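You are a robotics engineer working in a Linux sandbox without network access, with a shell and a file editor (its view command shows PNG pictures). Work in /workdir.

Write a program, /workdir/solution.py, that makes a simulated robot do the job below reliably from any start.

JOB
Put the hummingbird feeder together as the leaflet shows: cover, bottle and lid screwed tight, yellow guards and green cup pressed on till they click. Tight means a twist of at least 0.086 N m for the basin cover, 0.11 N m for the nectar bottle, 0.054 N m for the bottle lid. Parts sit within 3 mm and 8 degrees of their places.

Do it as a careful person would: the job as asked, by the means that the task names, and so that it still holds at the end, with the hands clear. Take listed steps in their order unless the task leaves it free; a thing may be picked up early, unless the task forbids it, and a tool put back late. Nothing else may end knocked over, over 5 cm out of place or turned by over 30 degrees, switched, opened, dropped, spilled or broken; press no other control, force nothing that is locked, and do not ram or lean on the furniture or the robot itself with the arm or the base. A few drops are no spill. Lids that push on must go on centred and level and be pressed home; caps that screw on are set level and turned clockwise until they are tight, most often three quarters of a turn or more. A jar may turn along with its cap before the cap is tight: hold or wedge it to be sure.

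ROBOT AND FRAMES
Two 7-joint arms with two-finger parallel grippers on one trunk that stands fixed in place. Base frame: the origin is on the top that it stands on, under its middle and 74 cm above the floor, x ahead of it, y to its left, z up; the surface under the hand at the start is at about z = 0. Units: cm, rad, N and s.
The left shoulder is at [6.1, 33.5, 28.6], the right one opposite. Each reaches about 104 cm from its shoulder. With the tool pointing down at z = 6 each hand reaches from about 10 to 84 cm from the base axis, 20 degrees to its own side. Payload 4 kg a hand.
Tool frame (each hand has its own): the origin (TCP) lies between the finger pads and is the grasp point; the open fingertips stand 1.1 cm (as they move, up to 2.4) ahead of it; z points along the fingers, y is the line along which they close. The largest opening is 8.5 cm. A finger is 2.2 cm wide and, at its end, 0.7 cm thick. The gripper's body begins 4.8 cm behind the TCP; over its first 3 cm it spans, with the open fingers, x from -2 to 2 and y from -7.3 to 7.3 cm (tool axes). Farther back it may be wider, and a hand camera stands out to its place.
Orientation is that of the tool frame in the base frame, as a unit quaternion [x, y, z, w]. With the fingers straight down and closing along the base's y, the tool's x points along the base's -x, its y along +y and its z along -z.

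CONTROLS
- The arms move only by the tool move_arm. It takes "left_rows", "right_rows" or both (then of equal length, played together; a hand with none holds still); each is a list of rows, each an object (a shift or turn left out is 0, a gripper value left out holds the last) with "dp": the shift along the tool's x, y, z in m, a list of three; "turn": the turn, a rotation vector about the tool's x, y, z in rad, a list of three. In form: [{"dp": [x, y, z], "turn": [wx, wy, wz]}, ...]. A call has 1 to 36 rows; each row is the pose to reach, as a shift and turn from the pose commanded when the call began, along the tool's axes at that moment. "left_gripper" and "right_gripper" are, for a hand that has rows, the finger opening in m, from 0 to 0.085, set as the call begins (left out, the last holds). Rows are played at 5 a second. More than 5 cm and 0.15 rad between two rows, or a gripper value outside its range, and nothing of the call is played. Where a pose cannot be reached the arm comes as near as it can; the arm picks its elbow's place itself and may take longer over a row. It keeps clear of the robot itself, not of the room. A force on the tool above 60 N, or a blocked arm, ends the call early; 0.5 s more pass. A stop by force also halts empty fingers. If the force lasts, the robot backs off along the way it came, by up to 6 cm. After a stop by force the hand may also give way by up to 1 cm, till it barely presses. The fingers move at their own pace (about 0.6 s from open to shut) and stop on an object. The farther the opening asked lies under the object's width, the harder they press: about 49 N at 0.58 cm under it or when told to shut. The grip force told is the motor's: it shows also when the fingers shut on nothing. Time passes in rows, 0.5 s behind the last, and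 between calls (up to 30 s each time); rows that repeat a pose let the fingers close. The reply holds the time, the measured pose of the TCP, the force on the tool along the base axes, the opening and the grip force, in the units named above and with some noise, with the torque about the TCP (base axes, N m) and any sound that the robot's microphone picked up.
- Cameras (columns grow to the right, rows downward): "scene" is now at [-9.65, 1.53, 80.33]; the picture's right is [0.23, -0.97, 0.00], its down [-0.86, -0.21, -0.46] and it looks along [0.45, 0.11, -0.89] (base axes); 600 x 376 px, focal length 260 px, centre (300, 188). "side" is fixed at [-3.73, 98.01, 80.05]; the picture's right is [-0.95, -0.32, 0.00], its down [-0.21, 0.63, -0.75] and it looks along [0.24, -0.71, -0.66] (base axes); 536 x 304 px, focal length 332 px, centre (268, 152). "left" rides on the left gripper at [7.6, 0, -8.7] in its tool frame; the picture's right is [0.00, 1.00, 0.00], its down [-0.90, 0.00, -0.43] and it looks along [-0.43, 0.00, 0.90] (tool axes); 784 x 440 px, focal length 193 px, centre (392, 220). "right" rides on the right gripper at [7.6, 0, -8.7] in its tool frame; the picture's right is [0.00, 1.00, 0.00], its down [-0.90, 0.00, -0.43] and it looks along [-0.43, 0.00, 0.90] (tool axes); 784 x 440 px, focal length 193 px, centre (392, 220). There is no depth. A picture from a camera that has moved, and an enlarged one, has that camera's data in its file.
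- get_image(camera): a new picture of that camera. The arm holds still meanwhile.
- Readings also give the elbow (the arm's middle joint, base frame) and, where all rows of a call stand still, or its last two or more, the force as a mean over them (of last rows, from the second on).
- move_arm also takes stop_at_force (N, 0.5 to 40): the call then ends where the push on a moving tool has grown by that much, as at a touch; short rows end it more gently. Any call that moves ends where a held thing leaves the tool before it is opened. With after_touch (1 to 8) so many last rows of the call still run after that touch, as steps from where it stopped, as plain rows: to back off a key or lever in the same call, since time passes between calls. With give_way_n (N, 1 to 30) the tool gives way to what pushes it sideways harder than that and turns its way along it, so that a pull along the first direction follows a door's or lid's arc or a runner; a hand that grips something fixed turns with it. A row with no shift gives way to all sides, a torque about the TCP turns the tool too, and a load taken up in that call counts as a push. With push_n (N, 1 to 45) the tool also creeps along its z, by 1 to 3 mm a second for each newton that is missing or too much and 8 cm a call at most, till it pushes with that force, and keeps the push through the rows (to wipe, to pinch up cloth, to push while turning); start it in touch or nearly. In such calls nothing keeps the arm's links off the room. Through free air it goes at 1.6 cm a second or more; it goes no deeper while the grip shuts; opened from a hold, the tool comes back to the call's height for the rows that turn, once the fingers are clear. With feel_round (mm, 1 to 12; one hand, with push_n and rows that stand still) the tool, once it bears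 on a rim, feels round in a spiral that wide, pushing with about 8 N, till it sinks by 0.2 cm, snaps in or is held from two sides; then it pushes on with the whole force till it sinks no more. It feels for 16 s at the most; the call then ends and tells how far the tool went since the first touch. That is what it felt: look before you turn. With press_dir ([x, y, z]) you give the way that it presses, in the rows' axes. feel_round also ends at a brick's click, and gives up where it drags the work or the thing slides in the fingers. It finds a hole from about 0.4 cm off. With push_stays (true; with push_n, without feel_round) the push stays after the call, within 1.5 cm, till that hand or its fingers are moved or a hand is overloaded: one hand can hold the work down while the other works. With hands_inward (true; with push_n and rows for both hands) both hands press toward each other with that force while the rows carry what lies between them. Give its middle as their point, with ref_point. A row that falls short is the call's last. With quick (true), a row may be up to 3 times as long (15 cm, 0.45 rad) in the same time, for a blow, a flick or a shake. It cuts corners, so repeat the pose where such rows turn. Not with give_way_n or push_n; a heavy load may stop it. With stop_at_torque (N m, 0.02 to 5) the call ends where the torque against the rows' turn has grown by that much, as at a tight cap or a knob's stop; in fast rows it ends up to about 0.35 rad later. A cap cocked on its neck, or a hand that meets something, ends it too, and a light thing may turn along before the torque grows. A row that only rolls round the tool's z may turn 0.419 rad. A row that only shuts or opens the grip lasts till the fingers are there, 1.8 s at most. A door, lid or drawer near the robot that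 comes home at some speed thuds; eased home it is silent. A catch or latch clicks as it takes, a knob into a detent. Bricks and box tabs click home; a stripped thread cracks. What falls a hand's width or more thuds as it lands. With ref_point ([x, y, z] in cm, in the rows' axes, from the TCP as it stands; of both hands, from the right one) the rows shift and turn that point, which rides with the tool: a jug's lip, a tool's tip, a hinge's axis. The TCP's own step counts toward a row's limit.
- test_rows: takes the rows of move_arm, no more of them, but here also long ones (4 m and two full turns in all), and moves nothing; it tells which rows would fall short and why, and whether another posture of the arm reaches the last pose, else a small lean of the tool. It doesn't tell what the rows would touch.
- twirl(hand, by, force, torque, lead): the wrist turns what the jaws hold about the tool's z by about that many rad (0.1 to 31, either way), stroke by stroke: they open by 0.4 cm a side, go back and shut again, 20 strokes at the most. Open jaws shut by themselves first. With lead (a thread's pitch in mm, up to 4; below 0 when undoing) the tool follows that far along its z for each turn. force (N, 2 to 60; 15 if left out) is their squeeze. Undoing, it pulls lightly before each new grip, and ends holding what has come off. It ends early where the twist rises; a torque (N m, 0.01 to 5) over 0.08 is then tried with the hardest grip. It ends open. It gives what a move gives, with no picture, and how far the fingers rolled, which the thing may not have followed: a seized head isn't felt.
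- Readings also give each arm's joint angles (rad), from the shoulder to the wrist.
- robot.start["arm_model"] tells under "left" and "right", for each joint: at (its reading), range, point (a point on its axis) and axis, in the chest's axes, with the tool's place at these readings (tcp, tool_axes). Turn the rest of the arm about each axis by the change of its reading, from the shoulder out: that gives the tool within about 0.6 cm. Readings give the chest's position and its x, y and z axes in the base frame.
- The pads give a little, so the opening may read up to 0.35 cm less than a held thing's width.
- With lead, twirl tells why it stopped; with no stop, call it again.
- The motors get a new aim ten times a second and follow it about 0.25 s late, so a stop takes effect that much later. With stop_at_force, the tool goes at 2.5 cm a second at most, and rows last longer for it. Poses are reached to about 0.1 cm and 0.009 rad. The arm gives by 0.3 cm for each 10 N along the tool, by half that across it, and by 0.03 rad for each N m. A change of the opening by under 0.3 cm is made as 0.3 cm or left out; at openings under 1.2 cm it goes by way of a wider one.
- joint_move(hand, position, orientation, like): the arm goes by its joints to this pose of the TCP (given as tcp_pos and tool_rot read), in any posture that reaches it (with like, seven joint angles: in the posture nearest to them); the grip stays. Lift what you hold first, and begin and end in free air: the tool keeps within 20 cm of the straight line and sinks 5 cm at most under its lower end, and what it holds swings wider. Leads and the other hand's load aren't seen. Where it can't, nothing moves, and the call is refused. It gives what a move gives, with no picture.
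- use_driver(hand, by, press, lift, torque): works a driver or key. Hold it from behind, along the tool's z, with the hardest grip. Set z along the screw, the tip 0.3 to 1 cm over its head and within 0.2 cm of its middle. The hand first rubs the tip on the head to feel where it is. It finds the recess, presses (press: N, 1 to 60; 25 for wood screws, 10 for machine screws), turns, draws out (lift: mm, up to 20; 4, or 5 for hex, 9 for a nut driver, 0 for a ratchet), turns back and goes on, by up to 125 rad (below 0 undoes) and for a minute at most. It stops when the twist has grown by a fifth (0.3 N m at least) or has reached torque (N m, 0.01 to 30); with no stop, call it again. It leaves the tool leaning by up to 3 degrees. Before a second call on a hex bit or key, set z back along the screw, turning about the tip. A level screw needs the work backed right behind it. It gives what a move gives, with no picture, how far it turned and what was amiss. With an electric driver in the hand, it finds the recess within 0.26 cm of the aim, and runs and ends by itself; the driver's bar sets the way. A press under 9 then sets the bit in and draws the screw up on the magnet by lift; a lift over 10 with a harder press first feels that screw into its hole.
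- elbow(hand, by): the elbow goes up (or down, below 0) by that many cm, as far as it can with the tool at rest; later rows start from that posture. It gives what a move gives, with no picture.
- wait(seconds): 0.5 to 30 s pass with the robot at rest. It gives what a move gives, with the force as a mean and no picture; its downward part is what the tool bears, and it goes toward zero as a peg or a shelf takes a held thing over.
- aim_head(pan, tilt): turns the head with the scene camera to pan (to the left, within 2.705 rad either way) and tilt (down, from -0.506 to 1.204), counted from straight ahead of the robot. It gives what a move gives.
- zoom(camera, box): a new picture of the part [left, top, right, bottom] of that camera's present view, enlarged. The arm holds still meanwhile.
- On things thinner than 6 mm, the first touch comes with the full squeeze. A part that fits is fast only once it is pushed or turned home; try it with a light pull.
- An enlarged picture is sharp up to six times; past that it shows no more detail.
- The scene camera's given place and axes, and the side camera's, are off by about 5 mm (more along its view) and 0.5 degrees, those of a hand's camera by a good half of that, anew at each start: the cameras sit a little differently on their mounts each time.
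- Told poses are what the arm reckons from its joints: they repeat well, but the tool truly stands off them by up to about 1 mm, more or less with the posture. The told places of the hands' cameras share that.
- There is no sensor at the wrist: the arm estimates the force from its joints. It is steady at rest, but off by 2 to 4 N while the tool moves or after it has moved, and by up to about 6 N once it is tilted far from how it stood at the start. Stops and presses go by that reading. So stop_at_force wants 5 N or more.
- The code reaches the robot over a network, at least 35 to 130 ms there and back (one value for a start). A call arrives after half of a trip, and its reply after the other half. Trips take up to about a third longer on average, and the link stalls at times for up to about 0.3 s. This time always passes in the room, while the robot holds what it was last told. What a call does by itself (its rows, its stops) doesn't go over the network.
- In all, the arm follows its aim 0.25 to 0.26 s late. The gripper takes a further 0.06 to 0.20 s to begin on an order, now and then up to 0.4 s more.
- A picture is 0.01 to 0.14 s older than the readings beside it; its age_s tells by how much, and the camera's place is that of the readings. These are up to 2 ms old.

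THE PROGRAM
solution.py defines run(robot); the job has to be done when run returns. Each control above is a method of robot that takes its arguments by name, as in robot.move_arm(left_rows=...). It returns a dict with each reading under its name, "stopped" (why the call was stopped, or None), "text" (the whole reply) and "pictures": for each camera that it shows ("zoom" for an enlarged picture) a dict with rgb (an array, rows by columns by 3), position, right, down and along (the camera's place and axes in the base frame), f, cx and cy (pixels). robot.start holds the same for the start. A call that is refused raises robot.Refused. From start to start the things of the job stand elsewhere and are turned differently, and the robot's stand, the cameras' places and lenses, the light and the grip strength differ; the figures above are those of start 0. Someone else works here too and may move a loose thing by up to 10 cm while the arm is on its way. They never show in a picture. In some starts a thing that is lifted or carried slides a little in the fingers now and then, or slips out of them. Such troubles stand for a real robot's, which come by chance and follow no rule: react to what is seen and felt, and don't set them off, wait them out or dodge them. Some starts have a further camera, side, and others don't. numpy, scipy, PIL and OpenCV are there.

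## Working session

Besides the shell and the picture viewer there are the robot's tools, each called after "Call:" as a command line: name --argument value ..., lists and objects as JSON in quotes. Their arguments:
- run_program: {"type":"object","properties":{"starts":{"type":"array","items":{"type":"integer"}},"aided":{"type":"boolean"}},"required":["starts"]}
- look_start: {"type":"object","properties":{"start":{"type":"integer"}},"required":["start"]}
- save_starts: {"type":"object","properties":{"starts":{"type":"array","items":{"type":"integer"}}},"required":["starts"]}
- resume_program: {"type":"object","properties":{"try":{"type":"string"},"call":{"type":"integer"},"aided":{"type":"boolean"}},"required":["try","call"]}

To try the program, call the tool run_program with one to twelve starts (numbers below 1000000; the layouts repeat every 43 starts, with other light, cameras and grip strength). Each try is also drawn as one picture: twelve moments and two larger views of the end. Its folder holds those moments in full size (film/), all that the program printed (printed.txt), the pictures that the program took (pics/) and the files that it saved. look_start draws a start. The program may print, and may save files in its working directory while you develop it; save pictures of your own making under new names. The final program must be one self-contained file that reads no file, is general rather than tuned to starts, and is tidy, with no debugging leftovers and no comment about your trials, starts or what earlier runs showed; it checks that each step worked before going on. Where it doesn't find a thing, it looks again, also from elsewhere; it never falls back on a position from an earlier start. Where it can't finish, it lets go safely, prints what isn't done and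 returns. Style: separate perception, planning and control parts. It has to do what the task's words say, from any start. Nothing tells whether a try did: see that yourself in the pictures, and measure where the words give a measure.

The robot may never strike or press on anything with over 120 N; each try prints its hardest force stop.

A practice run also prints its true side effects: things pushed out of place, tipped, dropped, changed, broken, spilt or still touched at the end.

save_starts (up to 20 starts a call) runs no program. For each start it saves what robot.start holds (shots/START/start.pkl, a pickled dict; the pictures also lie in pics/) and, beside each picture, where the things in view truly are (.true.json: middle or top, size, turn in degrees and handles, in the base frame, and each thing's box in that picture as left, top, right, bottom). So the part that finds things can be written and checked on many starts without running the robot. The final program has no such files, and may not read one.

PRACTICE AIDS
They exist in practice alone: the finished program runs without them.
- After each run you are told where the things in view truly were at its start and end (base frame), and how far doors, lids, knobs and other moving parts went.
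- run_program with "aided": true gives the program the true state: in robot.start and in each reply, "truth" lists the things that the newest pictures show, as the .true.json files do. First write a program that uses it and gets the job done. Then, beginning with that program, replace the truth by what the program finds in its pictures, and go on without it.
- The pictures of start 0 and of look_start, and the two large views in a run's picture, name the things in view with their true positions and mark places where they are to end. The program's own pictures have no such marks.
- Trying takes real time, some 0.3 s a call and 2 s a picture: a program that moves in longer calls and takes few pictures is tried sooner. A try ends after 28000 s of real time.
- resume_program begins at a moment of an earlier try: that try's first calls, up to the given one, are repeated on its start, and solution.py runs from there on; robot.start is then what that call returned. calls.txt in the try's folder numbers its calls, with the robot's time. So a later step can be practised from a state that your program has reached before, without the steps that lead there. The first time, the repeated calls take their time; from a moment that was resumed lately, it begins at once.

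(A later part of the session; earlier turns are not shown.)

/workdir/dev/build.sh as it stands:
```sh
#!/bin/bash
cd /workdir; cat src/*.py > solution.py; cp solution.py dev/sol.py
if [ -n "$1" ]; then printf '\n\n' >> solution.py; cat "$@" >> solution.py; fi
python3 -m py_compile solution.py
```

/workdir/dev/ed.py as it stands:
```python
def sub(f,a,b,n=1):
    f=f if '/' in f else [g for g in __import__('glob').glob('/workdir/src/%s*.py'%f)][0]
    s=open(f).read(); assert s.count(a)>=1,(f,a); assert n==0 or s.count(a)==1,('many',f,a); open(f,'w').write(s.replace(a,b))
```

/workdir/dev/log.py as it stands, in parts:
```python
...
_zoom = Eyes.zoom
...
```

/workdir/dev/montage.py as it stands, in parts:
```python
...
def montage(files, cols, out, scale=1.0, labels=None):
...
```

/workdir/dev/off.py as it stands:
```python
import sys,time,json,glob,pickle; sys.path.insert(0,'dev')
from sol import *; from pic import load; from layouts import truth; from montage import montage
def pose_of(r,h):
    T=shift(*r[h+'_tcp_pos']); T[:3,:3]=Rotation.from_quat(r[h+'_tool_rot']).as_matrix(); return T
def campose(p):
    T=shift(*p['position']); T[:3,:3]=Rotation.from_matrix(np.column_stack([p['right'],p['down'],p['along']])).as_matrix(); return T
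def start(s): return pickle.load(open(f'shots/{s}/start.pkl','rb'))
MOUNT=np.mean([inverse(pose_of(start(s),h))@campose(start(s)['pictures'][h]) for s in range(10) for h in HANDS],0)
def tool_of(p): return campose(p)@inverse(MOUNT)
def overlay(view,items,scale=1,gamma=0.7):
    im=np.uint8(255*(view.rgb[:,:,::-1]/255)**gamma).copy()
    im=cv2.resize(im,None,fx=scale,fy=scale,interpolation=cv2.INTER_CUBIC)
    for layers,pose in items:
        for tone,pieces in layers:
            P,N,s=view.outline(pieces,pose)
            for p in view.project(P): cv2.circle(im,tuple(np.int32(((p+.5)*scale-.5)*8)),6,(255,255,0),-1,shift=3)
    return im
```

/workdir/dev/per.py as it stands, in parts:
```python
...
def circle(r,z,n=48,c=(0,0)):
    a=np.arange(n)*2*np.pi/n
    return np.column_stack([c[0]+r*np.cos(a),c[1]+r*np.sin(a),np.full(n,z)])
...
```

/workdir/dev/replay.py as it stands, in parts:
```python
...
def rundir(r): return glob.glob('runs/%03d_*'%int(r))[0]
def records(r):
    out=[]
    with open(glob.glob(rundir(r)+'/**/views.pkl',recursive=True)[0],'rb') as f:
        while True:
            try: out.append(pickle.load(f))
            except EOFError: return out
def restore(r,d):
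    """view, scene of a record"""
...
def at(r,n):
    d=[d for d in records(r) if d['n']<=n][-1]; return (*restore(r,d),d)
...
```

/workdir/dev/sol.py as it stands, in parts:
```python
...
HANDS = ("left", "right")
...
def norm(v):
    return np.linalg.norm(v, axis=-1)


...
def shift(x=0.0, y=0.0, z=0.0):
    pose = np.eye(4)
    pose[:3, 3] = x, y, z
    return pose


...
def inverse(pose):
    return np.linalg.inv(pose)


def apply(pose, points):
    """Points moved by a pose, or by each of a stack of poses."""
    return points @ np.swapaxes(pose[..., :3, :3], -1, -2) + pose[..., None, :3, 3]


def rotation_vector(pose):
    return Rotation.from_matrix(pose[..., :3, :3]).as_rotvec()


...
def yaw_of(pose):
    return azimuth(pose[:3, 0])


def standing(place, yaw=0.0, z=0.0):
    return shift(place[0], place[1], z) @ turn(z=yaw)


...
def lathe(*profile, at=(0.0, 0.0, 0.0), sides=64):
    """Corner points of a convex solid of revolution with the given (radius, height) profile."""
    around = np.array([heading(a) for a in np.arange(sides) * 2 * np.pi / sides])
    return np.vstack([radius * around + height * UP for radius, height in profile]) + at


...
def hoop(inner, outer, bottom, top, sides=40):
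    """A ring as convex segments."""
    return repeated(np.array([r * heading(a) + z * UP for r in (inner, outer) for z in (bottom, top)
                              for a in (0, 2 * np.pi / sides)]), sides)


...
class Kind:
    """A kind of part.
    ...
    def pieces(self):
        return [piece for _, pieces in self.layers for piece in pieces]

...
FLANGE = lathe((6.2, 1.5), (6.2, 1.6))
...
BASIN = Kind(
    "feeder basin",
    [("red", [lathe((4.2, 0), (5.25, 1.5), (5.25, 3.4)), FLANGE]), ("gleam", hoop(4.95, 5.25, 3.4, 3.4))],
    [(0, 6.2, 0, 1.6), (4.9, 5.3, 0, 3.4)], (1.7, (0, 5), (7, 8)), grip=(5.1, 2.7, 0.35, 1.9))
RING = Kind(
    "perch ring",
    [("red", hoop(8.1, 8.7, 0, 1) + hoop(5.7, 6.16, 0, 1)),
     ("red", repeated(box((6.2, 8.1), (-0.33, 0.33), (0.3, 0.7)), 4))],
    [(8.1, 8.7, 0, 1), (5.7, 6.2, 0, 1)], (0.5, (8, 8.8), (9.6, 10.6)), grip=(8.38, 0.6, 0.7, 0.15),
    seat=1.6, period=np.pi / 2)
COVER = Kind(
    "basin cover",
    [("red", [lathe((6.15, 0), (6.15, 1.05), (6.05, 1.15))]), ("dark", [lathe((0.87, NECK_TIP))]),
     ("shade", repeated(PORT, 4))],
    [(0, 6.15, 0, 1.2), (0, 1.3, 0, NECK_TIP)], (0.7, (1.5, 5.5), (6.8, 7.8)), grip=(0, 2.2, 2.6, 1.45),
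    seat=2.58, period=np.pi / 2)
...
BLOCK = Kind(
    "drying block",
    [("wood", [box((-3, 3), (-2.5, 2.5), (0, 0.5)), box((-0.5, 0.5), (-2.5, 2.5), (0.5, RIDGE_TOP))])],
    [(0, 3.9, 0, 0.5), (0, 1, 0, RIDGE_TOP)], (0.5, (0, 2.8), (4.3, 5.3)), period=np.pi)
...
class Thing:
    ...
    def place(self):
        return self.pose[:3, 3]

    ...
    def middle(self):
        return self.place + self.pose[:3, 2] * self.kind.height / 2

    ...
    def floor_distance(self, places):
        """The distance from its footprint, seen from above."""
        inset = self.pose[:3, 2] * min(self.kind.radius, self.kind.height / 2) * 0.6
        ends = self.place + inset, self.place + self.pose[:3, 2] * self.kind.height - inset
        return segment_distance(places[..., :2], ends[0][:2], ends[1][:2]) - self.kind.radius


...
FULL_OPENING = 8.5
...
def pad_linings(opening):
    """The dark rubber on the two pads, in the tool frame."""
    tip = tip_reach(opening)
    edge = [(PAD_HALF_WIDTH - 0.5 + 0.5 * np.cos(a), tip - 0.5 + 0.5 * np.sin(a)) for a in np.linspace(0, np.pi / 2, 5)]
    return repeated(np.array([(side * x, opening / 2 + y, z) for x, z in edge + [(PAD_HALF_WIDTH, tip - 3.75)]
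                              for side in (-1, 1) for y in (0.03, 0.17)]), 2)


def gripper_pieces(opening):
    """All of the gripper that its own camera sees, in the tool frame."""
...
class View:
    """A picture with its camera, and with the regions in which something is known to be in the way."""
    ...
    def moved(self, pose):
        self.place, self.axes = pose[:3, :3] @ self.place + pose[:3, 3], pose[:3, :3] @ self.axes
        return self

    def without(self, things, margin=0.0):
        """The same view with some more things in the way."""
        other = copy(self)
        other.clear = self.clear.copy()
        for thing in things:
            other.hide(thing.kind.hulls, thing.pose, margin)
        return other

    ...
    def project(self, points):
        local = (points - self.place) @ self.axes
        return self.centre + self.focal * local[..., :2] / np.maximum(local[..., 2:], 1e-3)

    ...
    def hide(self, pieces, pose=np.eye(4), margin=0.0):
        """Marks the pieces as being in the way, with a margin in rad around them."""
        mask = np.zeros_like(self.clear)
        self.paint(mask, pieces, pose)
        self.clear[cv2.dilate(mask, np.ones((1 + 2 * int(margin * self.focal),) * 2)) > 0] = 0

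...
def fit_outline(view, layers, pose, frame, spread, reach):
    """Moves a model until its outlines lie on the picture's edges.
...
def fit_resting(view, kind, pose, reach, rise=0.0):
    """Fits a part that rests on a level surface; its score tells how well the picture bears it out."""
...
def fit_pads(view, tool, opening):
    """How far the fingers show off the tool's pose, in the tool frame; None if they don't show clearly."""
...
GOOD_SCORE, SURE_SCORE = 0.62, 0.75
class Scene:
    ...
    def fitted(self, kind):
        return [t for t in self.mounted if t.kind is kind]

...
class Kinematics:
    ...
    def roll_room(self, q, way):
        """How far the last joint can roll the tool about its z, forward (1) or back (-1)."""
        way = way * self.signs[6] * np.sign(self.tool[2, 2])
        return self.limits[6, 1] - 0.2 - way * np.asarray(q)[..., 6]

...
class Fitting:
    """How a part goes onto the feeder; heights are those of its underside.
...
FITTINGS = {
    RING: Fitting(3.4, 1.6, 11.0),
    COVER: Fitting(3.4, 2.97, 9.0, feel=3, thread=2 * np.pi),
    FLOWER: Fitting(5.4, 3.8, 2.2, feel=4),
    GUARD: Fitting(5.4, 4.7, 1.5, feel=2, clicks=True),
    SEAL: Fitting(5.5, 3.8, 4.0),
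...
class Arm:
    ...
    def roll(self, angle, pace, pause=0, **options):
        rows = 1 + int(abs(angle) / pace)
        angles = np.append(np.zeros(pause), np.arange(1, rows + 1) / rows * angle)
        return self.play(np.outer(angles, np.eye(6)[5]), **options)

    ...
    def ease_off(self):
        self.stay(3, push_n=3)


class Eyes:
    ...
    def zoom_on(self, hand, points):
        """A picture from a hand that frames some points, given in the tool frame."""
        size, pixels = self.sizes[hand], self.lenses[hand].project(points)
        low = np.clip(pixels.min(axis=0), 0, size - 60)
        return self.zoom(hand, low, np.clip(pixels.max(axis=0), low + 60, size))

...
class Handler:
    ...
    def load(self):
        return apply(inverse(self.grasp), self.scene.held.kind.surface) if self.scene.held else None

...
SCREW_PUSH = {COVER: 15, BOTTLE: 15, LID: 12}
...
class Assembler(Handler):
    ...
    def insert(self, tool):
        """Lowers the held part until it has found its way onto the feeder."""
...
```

View /workdir/view/m.png

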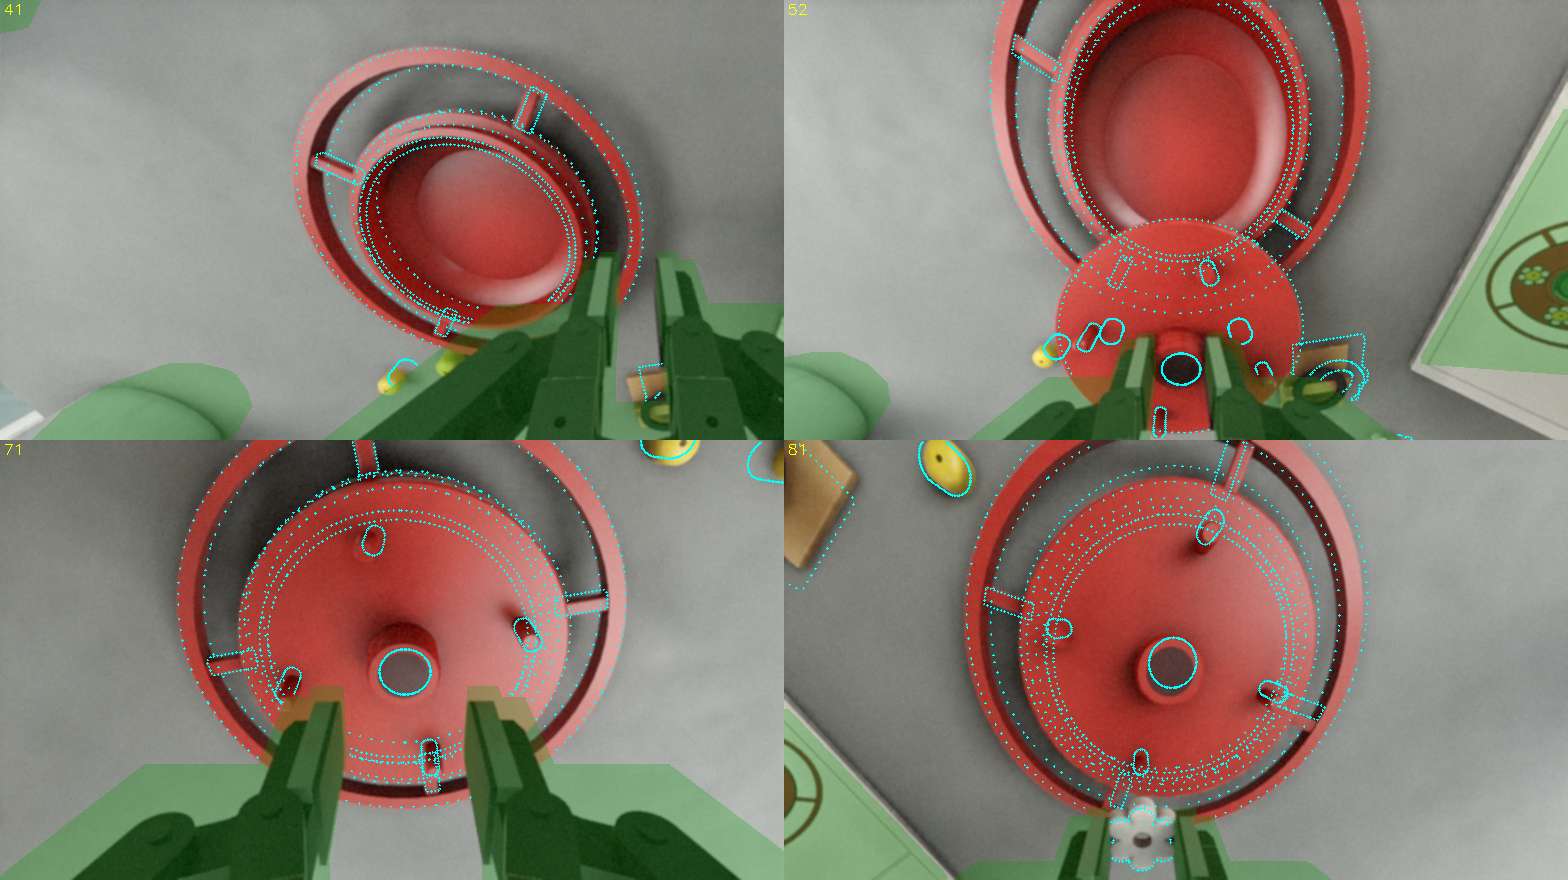

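```bash
cd /workdir && cat > /tmp/e1.py <<'EOF'
import sys; sys.path.insert(0,'dev')
from ed import sub
sub('30', '''        fit = fit_outline(view, [("dark", pad_linings(opening))], pose, tool, (0.5, 0.5, 0.5, 0, 0, 0.005), reach)
        pose = fit.pose
    return inverse(tool) @ pose if fit.support[0] > 0.8 else None''',
'''        fit = fit_outline(view, [("dark", pad_linings(opening))], pose, tool, (0.5, 0.5, 0.5, 0, 0, 0), reach)
        pose = fit.pose
    return (inverse(tool) @ pose)[:3, 3] if fit.support[0] > 0.8 else None''')
sub('50', '''        self.offsets = {}
''', '''        self.mounts = {}
''')
sub('50', '''        """Learns from its view of the fingers how the hand's camera really sits."""
        arm = self.arms[hand]
        if hand in self.offsets:
            return''', '''        """Learns from its view of the open fingers where on the hand the camera really sits."""
        arm = self.arms[hand]
        if hand in self.mounts:
            return''')
sub('50', '''        picture = self.zoom_on(hand, np.vstack(pad_linings(FULL_OPENING + 1.5)) * (2, 1, 1))
        offset = fit_pads(View(picture), arm.pose, arm.opening)
        if offset is not None:
            self.offsets[hand] = offset
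''', '''        view = View(self.zoom_on(hand, np.vstack(pad_linings(FULL_OPENING + 1.5)) * (2, 1, 1)))
        offset = fit_pads(view, arm.pose, arm.opening)
        if offset is not None:
            self.mounts[hand] = apply(inverse(arm.pose), view.place)[0] - offset
''')
sub('50', '''                view.moved(arm.pose @ inverse(self.offsets.get(hand, np.eye(4))) @ inverse(arm.pose))
                view.hide(gripper_pieces(arm.opening), arm.pose, 0.003 if hand in self.offsets else 0.03)''',
'''                view.place = apply(arm.pose, self.mounts.get(hand, self.lenses[hand].place))[0]
                view.hide(gripper_pieces(arm.opening), arm.pose, 0.003 if hand in self.mounts else 0.03)''')
sub('35', '''            if again.score > SURE_SCORE:
                thing.pose = again.pose''', '''            if again.score > SURE_SCORE and all(t.kind is not thing.kind or t.floor_distance(again.middle) > 0
                                                for t in borne_out):
                thing.pose = again.pose''')
EOF
python3 /tmp/e1.py && dev/build.sh dev/log.py && cat > /tmp/t1.py <<'EOF'
import sys; sys.path.insert(0,'dev')
from replay import *
R=records(45)
# recompute with a fixed mount
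for d in R:
    if d['camera'] in HANDS:
        T=d['arms'][d['camera']][0]
        print(d['n'], d['camera'], apply(inverse(T), d['place'])[0].round(2), np.degrees(rotation_vector(np.eye(4)[:3,:3].T@T[:3,:3].T@d['axes'])).round(2), round(np.degrees(yaw_of(T))))
EOF
python3 /tmp/t1.py | head -30
```

```text
16 right [ 7.63 -0.31 -8.74] [-19.89 -20.14  88.57] 43
20 left [ 7.5  -0.14 -9.07] [-19.9  -20.02  88.55] 0
22 right [ 7.63 -0.31 -8.82] [-19.98 -20.03  88.51] 30
26 left [ 7.65 -0.15 -9.03] [-19.93 -20.    88.48] 91
34 left [ 7.64 -0.15 -9.03] [-19.9  -20.02  88.5 ] 90
41 left [ 7.64 -0.16 -9.02] [-19.97 -19.99  88.55] 90
44 left [ 7.67 -0.15 -9.03] [-19.87 -20.05  88.46] 94
52 left [ 7.65 -0.16 -9.02] [-20.05 -20.04  88.52] 90
61 left [ 7.68  0.   -9.01] [-20.   -20.02  88.5 ] -167
68 left [ 7.5  -0.03 -9.03] [-19.97 -20.06  88.36] -62
71 left [ 7.54 -0.07 -9.04] [-20.07 -19.96  88.4 ] -62
73 left [ 7.47 -0.03 -9.01] [-19.93 -20.04  88.5 ] -60
81 left [ 7.56 -0.02 -9.08] [-19.96 -19.87  88.44] -121
91 left [ 7.54 -0.02 -9.04] [-20.03 -19.99  88.42] -121
93 left [ 7.51 -0.06 -9.  ] [-19.95 -20.    88.52] -60
98 left [ 7.51 -0.1  -9.03] [-19.99 -20.06  88.5 ] -60
100 left [ 7.47 -0.05 -9.03] [-19.91 -20.02  88.5 ] -60
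107 left [ 7.59  0.   -9.02] [-19.96 -20.05  88.42] -131
117 left [ 7.59  0.01 -9.03] [-20.01 -20.06  88.39] -131
119 left [ 7.51 -0.07 -9.03] [-19.93 -20.01  88.57] -60
124 left [ 7.46 -0.06 -9.04] [-19.94 -20.05  88.46] -60
126 left [ 7.48 -0.07 -9.04] [-19.93 -19.98  88.48] -60
133 left [ 7.59  0.04 -9.02] [-19.88 -20.04  88.48] -144
143 left [ 7.58  0.02 -8.99] [-19.96 -20.01  88.49] -144
147 right [ 7.57 -0.22 -8.85] [-19.85 -19.95  88.56] 106
154 right [ 7.62 -0.29 -8.82] [-19.92 -20.02  88.49] 107
156 right [ 7.63 -0.24 -8.81] [-19.96 -19.93  88.56] 107
158 right [ 7.63 -0.3  -8.82] [-20.07 -20.02  88.5 ] 60
163 right [ 7.65 -0.28 -8.78] [-19.94 -20.12  88.5 ] 60
165 right [ 7.64 -0.3  -8.82] [-19.91 -20.08  88.52] 60
```

```bash
cd /workdir && cat > /tmp/t2.py <<'EOF'
import sys; sys.path.insert(0,'dev')
from replay import *
R=records(45)
M=None
for n in (34,41,52):
    v,sc,d=at(45,n)
    T=d['arms']['left'][0]
    v.place=apply(T,np.array([7.5,-0.14,-9.07]))[0]
    tr=[t for t in d['truth'] if t['name'] in('feeder basin','perch ring')]
    print(n,[(t['name'],t['centre']) for t in tr])
    basin=sc.mounted[0]
    if sc.held: v=v.without([sc.held],0.01)
    print(' basin',fit_resting(v,BASIN,basin.pose,0.5).place.round(2))
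    for off in ((0,0),(0.25,0),(-0.25,0),(0,0.25),(0,-0.25)):
        P=shift(*off)@basin.pose
        f=fit_outline(v,BASIN.layers[1:],P,P,(5,5,0,0,0,0),0.45); print('  rim',f.pose[:2,3].round(2),f.seen.round(2),f.support.round(2))
    if n>34:
        ring=[t for t in sc.things if t.kind is RING][0]
        r=fit_resting(v,RING,standing(basin.place,yaw_of(ring.pose),1.6),0.5); print(' ring',r.place.round(2),r.score)
        r=fit_resting(v.without([basin],0.004),RING,standing(basin.place,yaw_of(ring.pose),1.6),0.5); print(' ring',r.place.round(2),r.score)
EOF
python3 /tmp/t2.py
```

```text
34 [('feeder basin', [32.6, 19.2, 1.7]), ('perch ring', [32.9, 8.4, 5.4])]
 basin [32.41 19.07  0.  ]
  rim [32.79 19.05] [0.37] [0.41]
  rim [32.79 19.05] [0.36] [0.41]
  rim [32.79 19.04] [0.37] [0.41]
  rim [32.79 19.05] [0.37] [0.39]
  rim [32.79 19.05] [0.37] [0.41]
41 [('feeder basin', [32.6, 19.2, 1.7]), ('perch ring', [32.5, 19.2, 2.1])]
 basin [32.39 19.06  0.  ]
  rim [32.58 19.4 ] [0.89] [0.37]
  rim [32.67 19.32] [0.88] [0.36]
  rim [31.94 19.21] [0.89] [0.31]
  rim [32.57 19.4 ] [0.89] [0.37]
  rim [32.03 18.67] [0.85] [0.34]
 ring [32.27 19.02  1.6 ] 0.6736605470213564
 ring [32.27 19.02  1.6 ] 0.7930079155672823
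52 [('feeder basin', [32.6, 19.2, 1.7]), ('perch ring', [32.5, 19.2, 2.1])]
 basin [32.73 19.21  0.  ]
  rim [32.45 19.63] [0.56] [0.3]
  rim [32.8  19.17] [0.62] [0.44]
  rim [32.   19.15] [0.61] [0.43]
  rim [32.46 19.65] [0.56] [0.29]
  rim [32.56 18.75] [0.73] [0.32]
 ring [32.3  19.12  1.6 ] 0.558749118659533
 ring [32.3  19.12  1.6 ] 0.5442708333333334
```

```bash
cd /workdir && cat > /tmp/t3.py <<'EOF'
import sys; sys.path.insert(0,'dev')
from replay import *
ims=[]
for n in (34,41,52):
    v,sc,d=at(45,n)
    T=d['arms']['left'][0]
    v.place=apply(T,np.array([7.5,-0.14,-9.07]))[0]
    # rectify at z=3.4
    c=np.arange(-7,7,0.025); G=np.stack([*np.meshgrid(c+32.4,19.07-c),np.full((len(c),)*2,3.4)],-1)
    px=np.float32(v.project(G)); im=cv2.remap(v.rgb,px,None,cv2.INTER_CUBIC)
    im=np.uint8(np.clip(255*(im[:,:,::-1].clip(0)/255)**0.7,0,255)).copy()
    for r in (4.95,5.25):
        for a in np.arange(0,6.28,0.2): cv2.circle(im,(int(280+r*40*np.cos(a)),int(280+r*40*np.sin(a))),1,(255,255,0),-1)
    ims.append(im)
cv2.imwrite('view/m.png',np.hstack(ims))
EOF
python3 /tmp/t3.py
```

```text
(no output)
```

View /workdir/view/m.png

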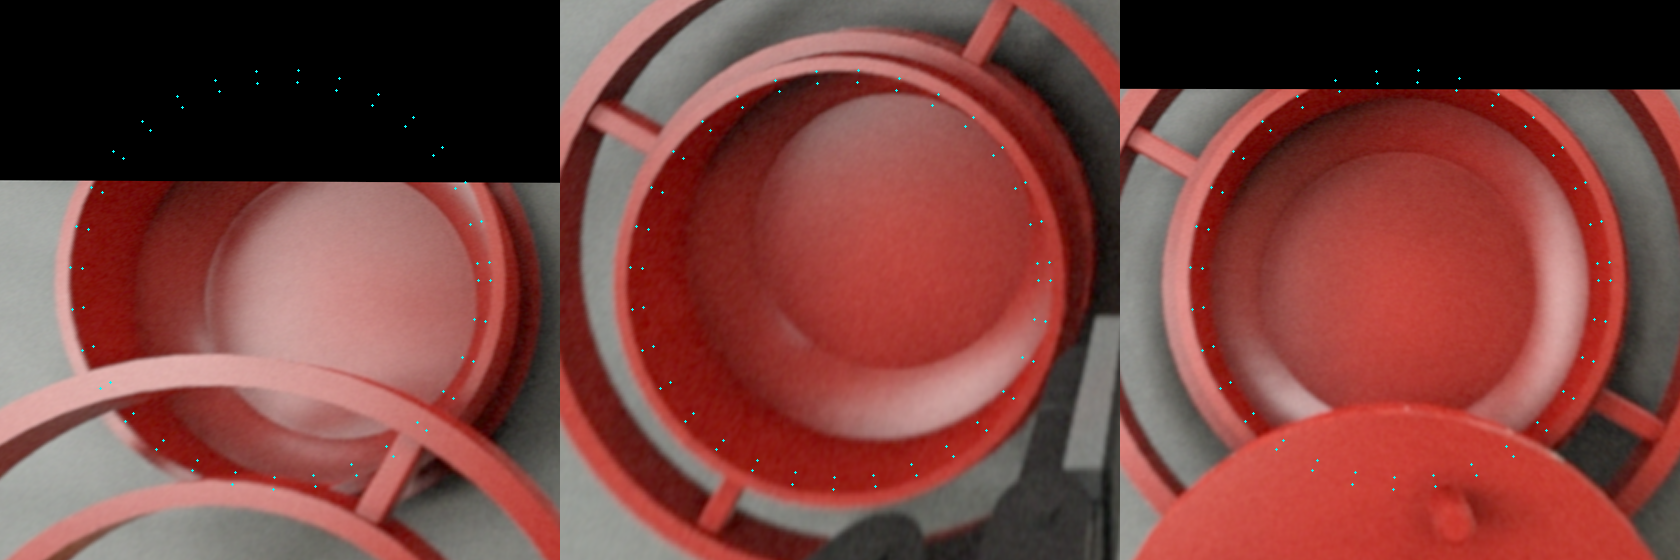

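```bash
cd /workdir && cat > /tmp/t4.py <<'EOF'
import sys; sys.path.insert(0,'dev')
from replay import *
from scipy.optimize import minimize
V=[]
for r,n,h,m in ((45,22,'right',[7.63,-0.31,-8.8]),(45,34,'left',[7.5,-0.14,-9.07]),(45,41,'left',[7.5,-0.14,-9.07]),(45,52,'left',[7.5,-0.14,-9.07])):
    v,sc,d=at(r,n); v.place=apply(d['arms'][h][0],np.array(m))[0]
    if sc.held: v=v.without([sc.held],0.01)
    V.append(v)
P=standing((32.45,19.1))
for z in (3.3,3.4,3.5):
  for ri in (5.15,5.2,5.25,5.3):
    ro=5.6
    out=[]
    for v in V:
        f=fit_outline(v,[("gleam",hoop(ri,ro,z,z))],P,P,(5,5,0,0,0,0),0.3); out.append('%s %.2f'%(f.pose[:2,3].round(2),f.support[0]))
    print(z,ri,ro,out)
ims=[]
L=[("red",[lathe((4.2,0),(5.6,1.5),(5.6,3.4)),FLANGE]),("gleam",hoop(5.25,5.6,3.4,3.4))]
for v in V[:2]:
    f=fit_outline(v,L,P,P,(5,5,0,0,0,0),0.4); print(f.pose[:2,3],f.support)
    ims.append(overlay(v,[(L,f.pose)],2))
c=V[0].project(P[:3,3]).astype(int)*2
a=ims[0][max(c[1]-250,0):c[1]+200,max(c[0]-280,0):c[0]+280]
montage([cv2.resize(a,(800,int(800*a.shape[0]/a.shape[1]))),cv2.resize(ims[1],(800,int(800*ims[1].shape[0]/ims[1].shape[1])))],2,'view/m.png',1.0,labels=[22,34])
EOF
python3 /tmp/t4.py
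```

```text
3.3 5.15 5.6 ['[32.81 19.27] 0.55', '[32.42 19.08] 0.38', '[32.19 19.12] 0.43', '[32.42 19.28] 0.55']
3.3 5.2 5.6 ['[32.71 19.27] 0.59', '[32.42 19.04] 0.46', '[32.24 19.09] 0.48', '[32.42 19.25] 0.60']
3.3 5.25 5.6 ['[32.67 19.34] 0.63', '[32.36 18.95] 0.55', '[32.33 19.07] 0.54', '[32.4  19.19] 0.67']
3.3 5.3 5.6 ['[32.79 19.41] 0.81', '[32.3  19.07] 0.66', '[32.3  19.03] 0.68', '[32.38 19.12] 0.89']
3.4 5.15 5.6 ['[32.75 19.31] 0.61', '[32.35 19.03] 0.45', '[32.28 19.15] 0.51', '[32.39 19.24] 0.62']
3.4 5.2 5.6 ['[32.7  19.36] 0.66', '[32.35 19.03] 0.60', '[32.29 19.1 ] 0.65', '[32.41 19.18] 0.75']
3.4 5.25 5.6 ['[32.79 19.43] 0.86', '[32.36 19.04] 0.82', '[32.36 19.08] 0.84', '[32.4  19.12] 0.97']
3.4 5.3 5.6 ['[32.79 19.38] 0.95', '[32.4  19.05] 0.86', '[32.37 19.04] 0.86', '[32.39 19.06] 0.97']
3.5 5.15 5.6 ['[32.78 19.4 ] 0.65', '[32.46 19.02] 0.68', '[32.36 19.16] 0.65', '[32.37 19.19] 0.69']
3.5 5.2 5.6 ['[32.79 19.39] 0.87', '[32.46 19.01] 0.91', '[32.37 19.12] 0.81', '[32.4  19.11] 0.94']
3.5 5.25 5.6 ['[32.79 19.4 ] 0.96', '[32.46 19.03] 0.90', '[32.42 19.09] 0.90', '[32.39 19.06] 0.97']
3.5 5.3 5.6 ['[32.8  19.38] 0.95', '[32.47 19.06] 0.85', '[32.45 19.06] 0.86', '[32.42 19.03] 0.94']
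[32.79996646 19.40615833] [0.98611111 0.94805195]
[32.415513   19.01361908] [0.53846154 0.84920635]
```

View /workdir/view/m.png

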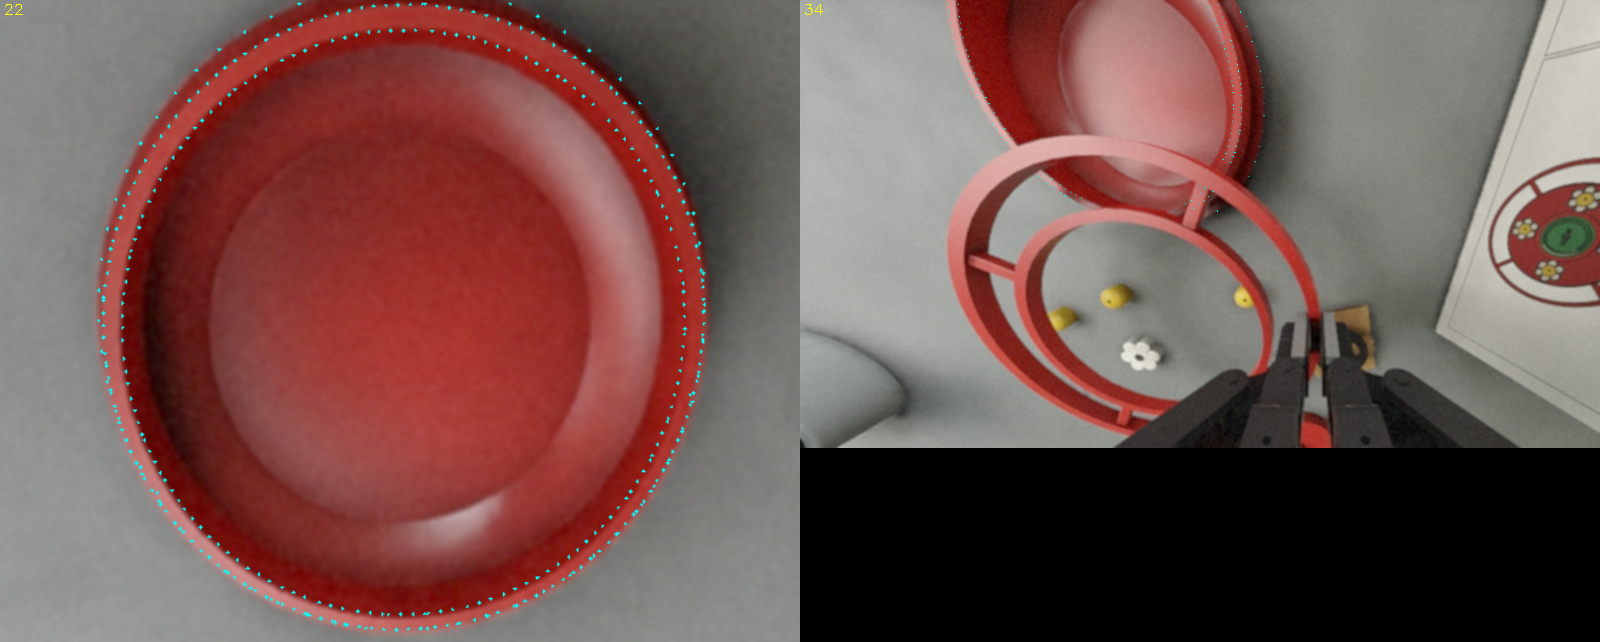

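```bash
cd /workdir && cat > /tmp/e2.py <<'EOF'
import sys; sys.path.insert(0,'dev')
from ed import sub
sub('20', '''    [("red", [lathe((4.2, 0), (5.25, 1.5), (5.25, 3.4)), FLANGE]), ("gleam", hoop(4.95, 5.25, 3.4, 3.4))],
    [(0, 6.2, 0, 1.6), (4.9, 5.3, 0, 3.4)], (1.7, (0, 5), (7, 8)), grip=(5.1, 2.7, 0.35, 1.9))''',
'''    [("red", [lathe((4.2, 0), (5.6, 1.5), (5.6, 3.45)), FLANGE]), ("gleam", hoop(5.28, 5.6, 3.45, 3.45))],
    [(0, 6.2, 0, 1.6), (5.25, 5.6, 0, 3.45)], (1.7, (0, 5), (7, 8)), grip=(5.44, 2.75, 0.35, 1.9))''')
EOF
python3 /tmp/e2.py; dev/build.sh dev/log.py; cat > /tmp/t5.py <<'EOF'
import sys; sys.path.insert(0,'dev')
from replay import *
Z=sorted(glob.glob(rundir(45)+'/pics/*_zoom.png'),key=lambda f:int(f.split('/')[-1].split('_')[0]))
S=start(0); M={}
for i,h in enumerate(HANDS):
    v=View(load(Z[i])); T=pose_of(S,h); o=fit_pads(v,T,8.51); M[h]=apply(inverse(T),v.place)[0]-o; print(h,o,M[h])
for d in records(45):
    h=d['camera']
    if h not in HANDS or d['n']<22: continue
    v,sc=restore(45,d); T=d['arms'][h][0]; v.place=apply(T,M[h])[0]
    out=[]
    for t in sc.things:
        if t is sc.held or t.kind in (BLOCK,) or not t.upright: continue
        if t in sc.mounted and t.kind is not COVER and len(sc.mounted)>1: continue
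        if norm((t.place-v.place)[:2])>13: continue
        w=v.without([sc.held]) if sc.held else v
        f=fit_resting(w,t.kind,t.pose,0.6)
        c=[x for x in d['truth'] if x['name']==t.kind.name]
        if f.score>0.7 and c:
            c=min(c,key=lambda x:norm(np.array(x['centre'][:2])-f.middle[:2])); e=f.middle[:2]-c['centre'][:2]
            out.append('%s w%s tool%s'%(t.kind.name.split()[-1],e.round(2),(np.append(e,0)@T[:3,:3])[:2].round(2)))
    print(d['n'],h,round(np.degrees(yaw_of(T))),T[:3,3].round(0),out)
EOF
python3 /tmp/t5.py
```

```text
left [0.04750505 0.11550738 0.37620571] [ 7.70994395 -0.05100483 -9.02070826]
right [0.05408643 0.34315664 0.16259472] [ 7.49878332 -0.27827951 -8.80771759]
22 right 30 [28. 17. 12.] ['guard w[ 0.09 -0.02] tool[0.07 0.06]']
26 left 91 [46. 42.  9.] []
34 left 90 [41.  8.  7.] ['guard w[-0.12  0.03] tool[ 0.03 -0.12]']
41 left 90 [41. 19.  9.] ['ring w[-0.14  0.05] tool[ 0.05 -0.14]']
44 left 94 [31. 62. 10.] ['cover w[-0.08 -0.13] tool[-0.12 -0.09]']
52 left 90 [32. 10.  9.] []
61 left -167 [33. 19.  7.] ['guard w[ 0.05 -0.02] tool[-0.04 -0.03]', 'guard w[ 0.05 -0.02] tool[-0.04 -0.03]']
68 left -62 [33. 19.  6.] ['guard w[-0.   0.1] tool[-0.09 -0.05]', 'guard w[-0.   0.1] tool[-0.09 -0.05]']
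71 left -62 [33. 19. 11.] ['guard w[-0.03  0.08] tool[-0.08 -0.01]', 'cover w[-0.07  0.09] tool[-0.11  0.02]', 'guard w[-0.03  0.08] tool[-0.08 -0.01]']
73 left -60 [28.  3.  8.] ['guard w[0.02 0.17] tool[-0.13 -0.1 ]', 'guard w[0.02 0.2 ] tool[-0.17 -0.12]', 'guard w[0.02 0.2 ] tool[-0.17 -0.12]']
81 left -121 [37. 24.  9.] ['guard w[-0.05  0.04] tool[-0.01  0.06]', 'cover w[-0.08  0.02] tool[0.03 0.08]']
91 left -121 [37. 24.  9.] ['guard w[-0.03  0.04] tool[-0.02  0.05]', 'cover w[-0.08 -0.02] tool[0.06 0.06]']
93 left -60 [44. 32.  8.] []
98 left -60 [44. 32.  9.] ['flower w[-0.06 -0.03] tool[-0.    0.07]']
100 left -60 [44. 32.  8.] ['flower w[-0.   -0.02] tool[0.02 0.01]']
107 left -131 [38. 24.  9.] ['guard w[0.01 0.01] tool[-0.02 -0.  ]', 'cover w[-0.06 -0.01] tool[0.05 0.03]']
117 left -131 [38. 24.  9.] ['guard w[0.01 0.02] tool[-0.02  0.01]']
119 left -60 [42. 34.  8.] []
124 left -60 [42. 34.  9.] ['flower w[-0.   -0.03] tool[0.03 0.02]']
126 left -60 [42. 34.  8.] ['flower w[ 0.01 -0.04] tool[0.04 0.01]']
133 left -144 [39. 23.  9.] ['guard w[ 0.   -0.05] tool[ 0.03 -0.04]', 'cover w[-0.05 -0.  ] tool[0.04 0.03]']
143 left -144 [38. 22. 11.] ['flower w[-0.02 -0.03] tool[ 0.04 -0.01]', 'guard w[ 0.02 -0.02] tool[ 0.   -0.03]', 'cover w[-0.04  0.  ] tool[0.03 0.03]']
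147 right 106 [52. -4.  8.] []
154 right 107 [35. 14.  9.] ['cover w[-0.01 -0.01] tool[-0.01 -0.01]']
156 right 107 [35. 14.  9.] []
158 right 60 [32.  0.  8.] ['guard w[0.05 0.05] tool[0.07 0.02]', 'guard w[-0.02  0.07] tool[ 0.05 -0.05]', 'guard w[-0.02  0.07] tool[ 0.05 -0.05]']
163 right 60 [32.  0.  9.] ['flower w[0.03 0.03] tool[0.04 0.02]', 'guard w[-0.04  0.09] tool[ 0.06 -0.08]', 'guard w[-0.04  0.09] tool[ 0.06 -0.08]']
165 right 60 [32.  0.  8.] ['flower w[0.05 0.01] tool[0.04 0.04]', 'guard w[-0.01  0.06] tool[ 0.05 -0.04]', 'guard w[-0.06 -0.01] tool[-0.04 -0.04]', 'guard w[-0.01  0.06] tool[ 0.05 -0.04]']
172 right 107 [35. 14.  9.] []
174 right 107 [35. 14.  9.] []
176 right 60 [32.  0.  8.] ['ring w[ 0.04 -0.03] tool[-0.01  0.05]', 'guard w[0.03 0.04] tool[0.05 0.01]', 'guard w[-0.05  0.06] tool[ 0.03 -0.07]', 'guard w[-0.05  0.06] tool[ 0.03 -0.07]']
181 right 60 [32.  0.  9.] ['flower w[ 0.01 -0.03] tool[-0.02  0.02]', 'guard w[-0.05  0.08] tool[ 0.04 -0.08]', 'guard w[-0.05  0.08] tool[ 0.04 -0.08]']
183 right 60 [32.  0.  8.] ['flower w[ 0.05 -0.03] tool[0.   0.05]', 'guard w[-0.01  0.06] tool[ 0.04 -0.04]', 'guard w[-0.01  0.06] tool[ 0.04 -0.04]']
190 right 90 [35. 14.  9.] []
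192 right 90 [35. 14.  9.] []
194 right 60 [32.  0.  8.] ['ring w[ 0.04 -0.04] tool[-0.02  0.06]', 'guard w[0.06 0.01] tool[0.04 0.05]', 'guard w[-0.03  0.04] tool[ 0.02 -0.05]', 'guard w[-0.03  0.04] tool[ 0.02 -0.05]']
199 right 60 [32. -0.  9.] ['flower w[-0.  0.] tool[ 0. -0.]', 'guard w[-0.02  0.07] tool[ 0.05 -0.05]', 'guard w[-0.07 -0.  ] tool[-0.04 -0.06]', 'guard w[-0.02  0.07] tool[ 0.05 -0.05]']
```

```bash
cd /workdir && cat > /tmp/e3.py <<'EOF'
import sys; sys.path.insert(0,'dev')
from ed import sub
sub('20', '''KINDS = (COVER,''', '''HUB = lathe((6.16, 1.5), (6.16, 2.6))
RINGED_BASIN = Kind(
    "basin with ring",
    [("red", hoop(8.1, 8.7, RING.seat, RING.seat + 1) + [HUB, BASIN.pieces[0]]), BASIN.layers[1]],
    BASIN.solids, (2.6, (0, 5.5), (10, 11)))
KINDS = (COVER,''')
sub('35', '''            return Thing(BASIN, basin.pose)''', '''            return Thing(RINGED_BASIN if self.fitted(RING) else BASIN, basin.pose)''')
sub('35', '''rim + [FLANGE])''', '''rim + [HUB])''')
sub('20', '''FLANGE = lathe((6.2, 1.5), (6.2, 1.6))
''', '')
sub('20', '''[("red", [lathe((4.2, 0), (5.6, 1.5), (5.6, 3.45)), FLANGE]), ("gleam", hoop(5.28, 5.6, 3.45, 3.45))],''',
 '''[("red", [lathe((4.2, 0), (5.6, 1.5), (5.6, 3.45)), lathe((6.2, 1.5), (6.2, 1.6))]),
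     ("gleam", hoop(5.28, 5.6, 3.45, 3.45))],''')
sub('45', 'RING: Fitting(3.4,', 'RING: Fitting(3.45,')
sub('45', 'COVER: Fitting(3.4,', 'COVER: Fitting(3.45,')
sub('55', '''        if found.score > GOOD_SCORE:
            thing.pose, self.grasp = found.pose, inverse(found.pose) @ tool
        return found.score > GOOD_SCORE''', '''        if found.score > FAIR_SCORE:
            thing.pose, self.grasp = found.pose, inverse(found.pose) @ tool
        return found.score > FAIR_SCORE''')
sub('35', 'GOOD_SCORE, SURE_SCORE = 0.62, 0.75', 'FAIR_SCORE, GOOD_SCORE, SURE_SCORE = 0.45, 0.62, 0.75')
sub('35', 'if found.score < GOOD_SCORE - 0.15:', 'if found.score < FAIR_SCORE:')
sub('60', '''        kind, left = thing.kind, FITTINGS[thing.kind].thread
        for _ in range(12):
            stroke = min(arm.kinematics.roll_room(arm.joints, 1), 4.5, max(left, 0) + 0.6)
            arm.roll(stroke, 0.2, pause=2, push_n=SCREW_PUSH[kind], stop_at_torque=0.8)
            arm.ease_off()
            left -= stroke
''', '''        kind, left, rolled = thing.kind, FITTINGS[thing.kind].thread, 0.0

        def room(way):
            return min(arm.kinematics.roll_room(arm.joints, way), ROLL_SPAN[way] - way * rolled)

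        for _ in range(12):
            stroke = min(room(1), max(left, 0) + 0.6)
            arm.roll(stroke, 0.2, pause=2, push_n=SCREW_PUSH[kind], stop_at_torque=0.8)
            arm.ease_off()
            left, rolled = left - stroke, rolled + stroke
''')
sub('60', '''            if arm.kinematics.roll_room(arm.joints, 1) < min(max(left, 0) + 0.6, 3):''', '''            if room(1) < min(max(left, 0) + 0.6, 2):''')
sub('60', '''                arm.roll(-min(arm.kinematics.roll_room(arm.joints, -1), 4.5), 0.35)
''', '''                stroke = min(room(-1), max(left, 0) + 1.5)
                arm.roll(-stroke, 0.35)
                rolled -= stroke
''')
sub('60', '''PRESS_FORCES =''', '''# The elbow swings out as the tool rolls, so a stroke goes only this far forward and back.
ROLL_SPAN = {1: 3.6, -1: 1.3}
PRESS_FORCES =''')
sub('45', '''costs += 1.5 * np.maximum(4.5 - kinematics.roll_room(seated, 1), 0)''', '''costs += 1.5 * np.maximum(3.8 - kinematics.roll_room(seated, 1), 0)
            costs += 1.5 * np.maximum(0.8 - kinematics.roll_room(seated, -1), 0)''')
EOF
python3 /tmp/e3.py; dev/build.sh dev/log.py
```

```text
(no output)
```

Call:
run_program --starts '[0]' --aided true

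```text
start 0: the program ran to its end; ended at 523 s after 280 calls; force stops 0; side effects: none; picture: runs/046_start0/film.png
truly, at the start (base frame, cm): feeder basin middle [32.6, 19.2, 1.7], turned -111.0 degrees; perch ring middle [36.8, 41.0, 0.5], turned 106.0 degrees; port flower middle [51.0, -4.2, 0.4], turned 167.0 degrees; port flower middle [26.0, -25.6, 0.4], turned -123.0 degrees; port flower middle [52.5, -13.0, 0.4], turned -135.0 degrees; port flower middle [27.4, 2.6, 0.4], turned 2.0 degrees; seal ring middle [43.2, 3.5, 1.5], turned -79.0 degrees; basin cover middle [30.6, 60.6, 1.5], turned 168.0 degrees; bee guard middle [36.5, 8.0, 0.7], turned 98.0 degrees; bee guard middle [22.5, 6.1, 0.7], turned -76.0 degrees; bee guard middle [27.3, 7.9, 0.7], turned 96.0 degrees; nectar bottle middle [46.4, -31.1, 2.6], turned 13.0 degrees; bottle lid middle [39.9, -7.5, 1.2], turned -120.0 degrees; ant moat middle [24.1, -17.0, 2.4], turned 40.0 degrees; drying block middle [43.2, 3.5, 0.7], turned -79.0 degrees; leaflet middle [61.6, 25.0, 13.3], turned -94.0 degrees
truly, at the end (base frame, cm): feeder basin middle [29.2, 21.0, 1.7], turned 167.0 degrees; perch ring middle [29.1, 20.9, 2.1], turned 8.0 degrees; port flower middle [25.0, 22.3, 4.2], turned -135.0 degrees; port flower middle [26.0, -25.6, 0.4], turned -123.0 degrees; port flower middle [11.8, 20.1, 0.4], turned 121.0 degrees; port flower middle [33.3, 19.7, 4.2], turned -125.0 degrees; seal ring middle [43.2, 3.5, 1.5], turned -79.0 degrees; basin cover middle [29.2, 21.0, 4.0], turned 73.0 degrees; bee guard middle [36.5, 8.0, 0.7], turned 98.0 degrees; bee guard middle [22.5, 6.1, 0.7], turned -76.0 degrees; bee guard middle [27.3, 7.9, 0.7], turned 96.0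 degrees; nectar bottle middle [46.4, -31.1, 2.6], turned 13.0 degrees; bottle lid middle [39.9, -7.5, 1.2], turned -120.0 degrees; ant moat middle [24.1, -17.0, 2.4], turned 40.0 degrees
                   
                                                                                                                                                      
                                                                                                                                                      
                                                                                                                                                      
                                                                                                                                                      
                                                                                                                                                      
                                                                                                                                                      
                                                                                                                                                      
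                                                                                                                                                      
                                                                                                                                                      
                                                                                                                                                      
                                                                                                                                                      
                                                                                                                                                      
                                                                                                                                                      
TROUBLES ['43 the feeder is not where it was', '46 the feeder is not where it was', '83 the fingers missed the basin cover', "176 the port flower doesn't find its way onto the feeder", "189 the port flower doesn't find its way onto the feeder", "222 the port flower doesn't find its way onto the feeder", "231 the port flower doesn't find its way onto the feeder", "260 the port flower doesn't find its way onto the feeder", "269 the port flower doesn't find its way onto the feeder"]
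END calls 280 t 522.9 mounted 5
```

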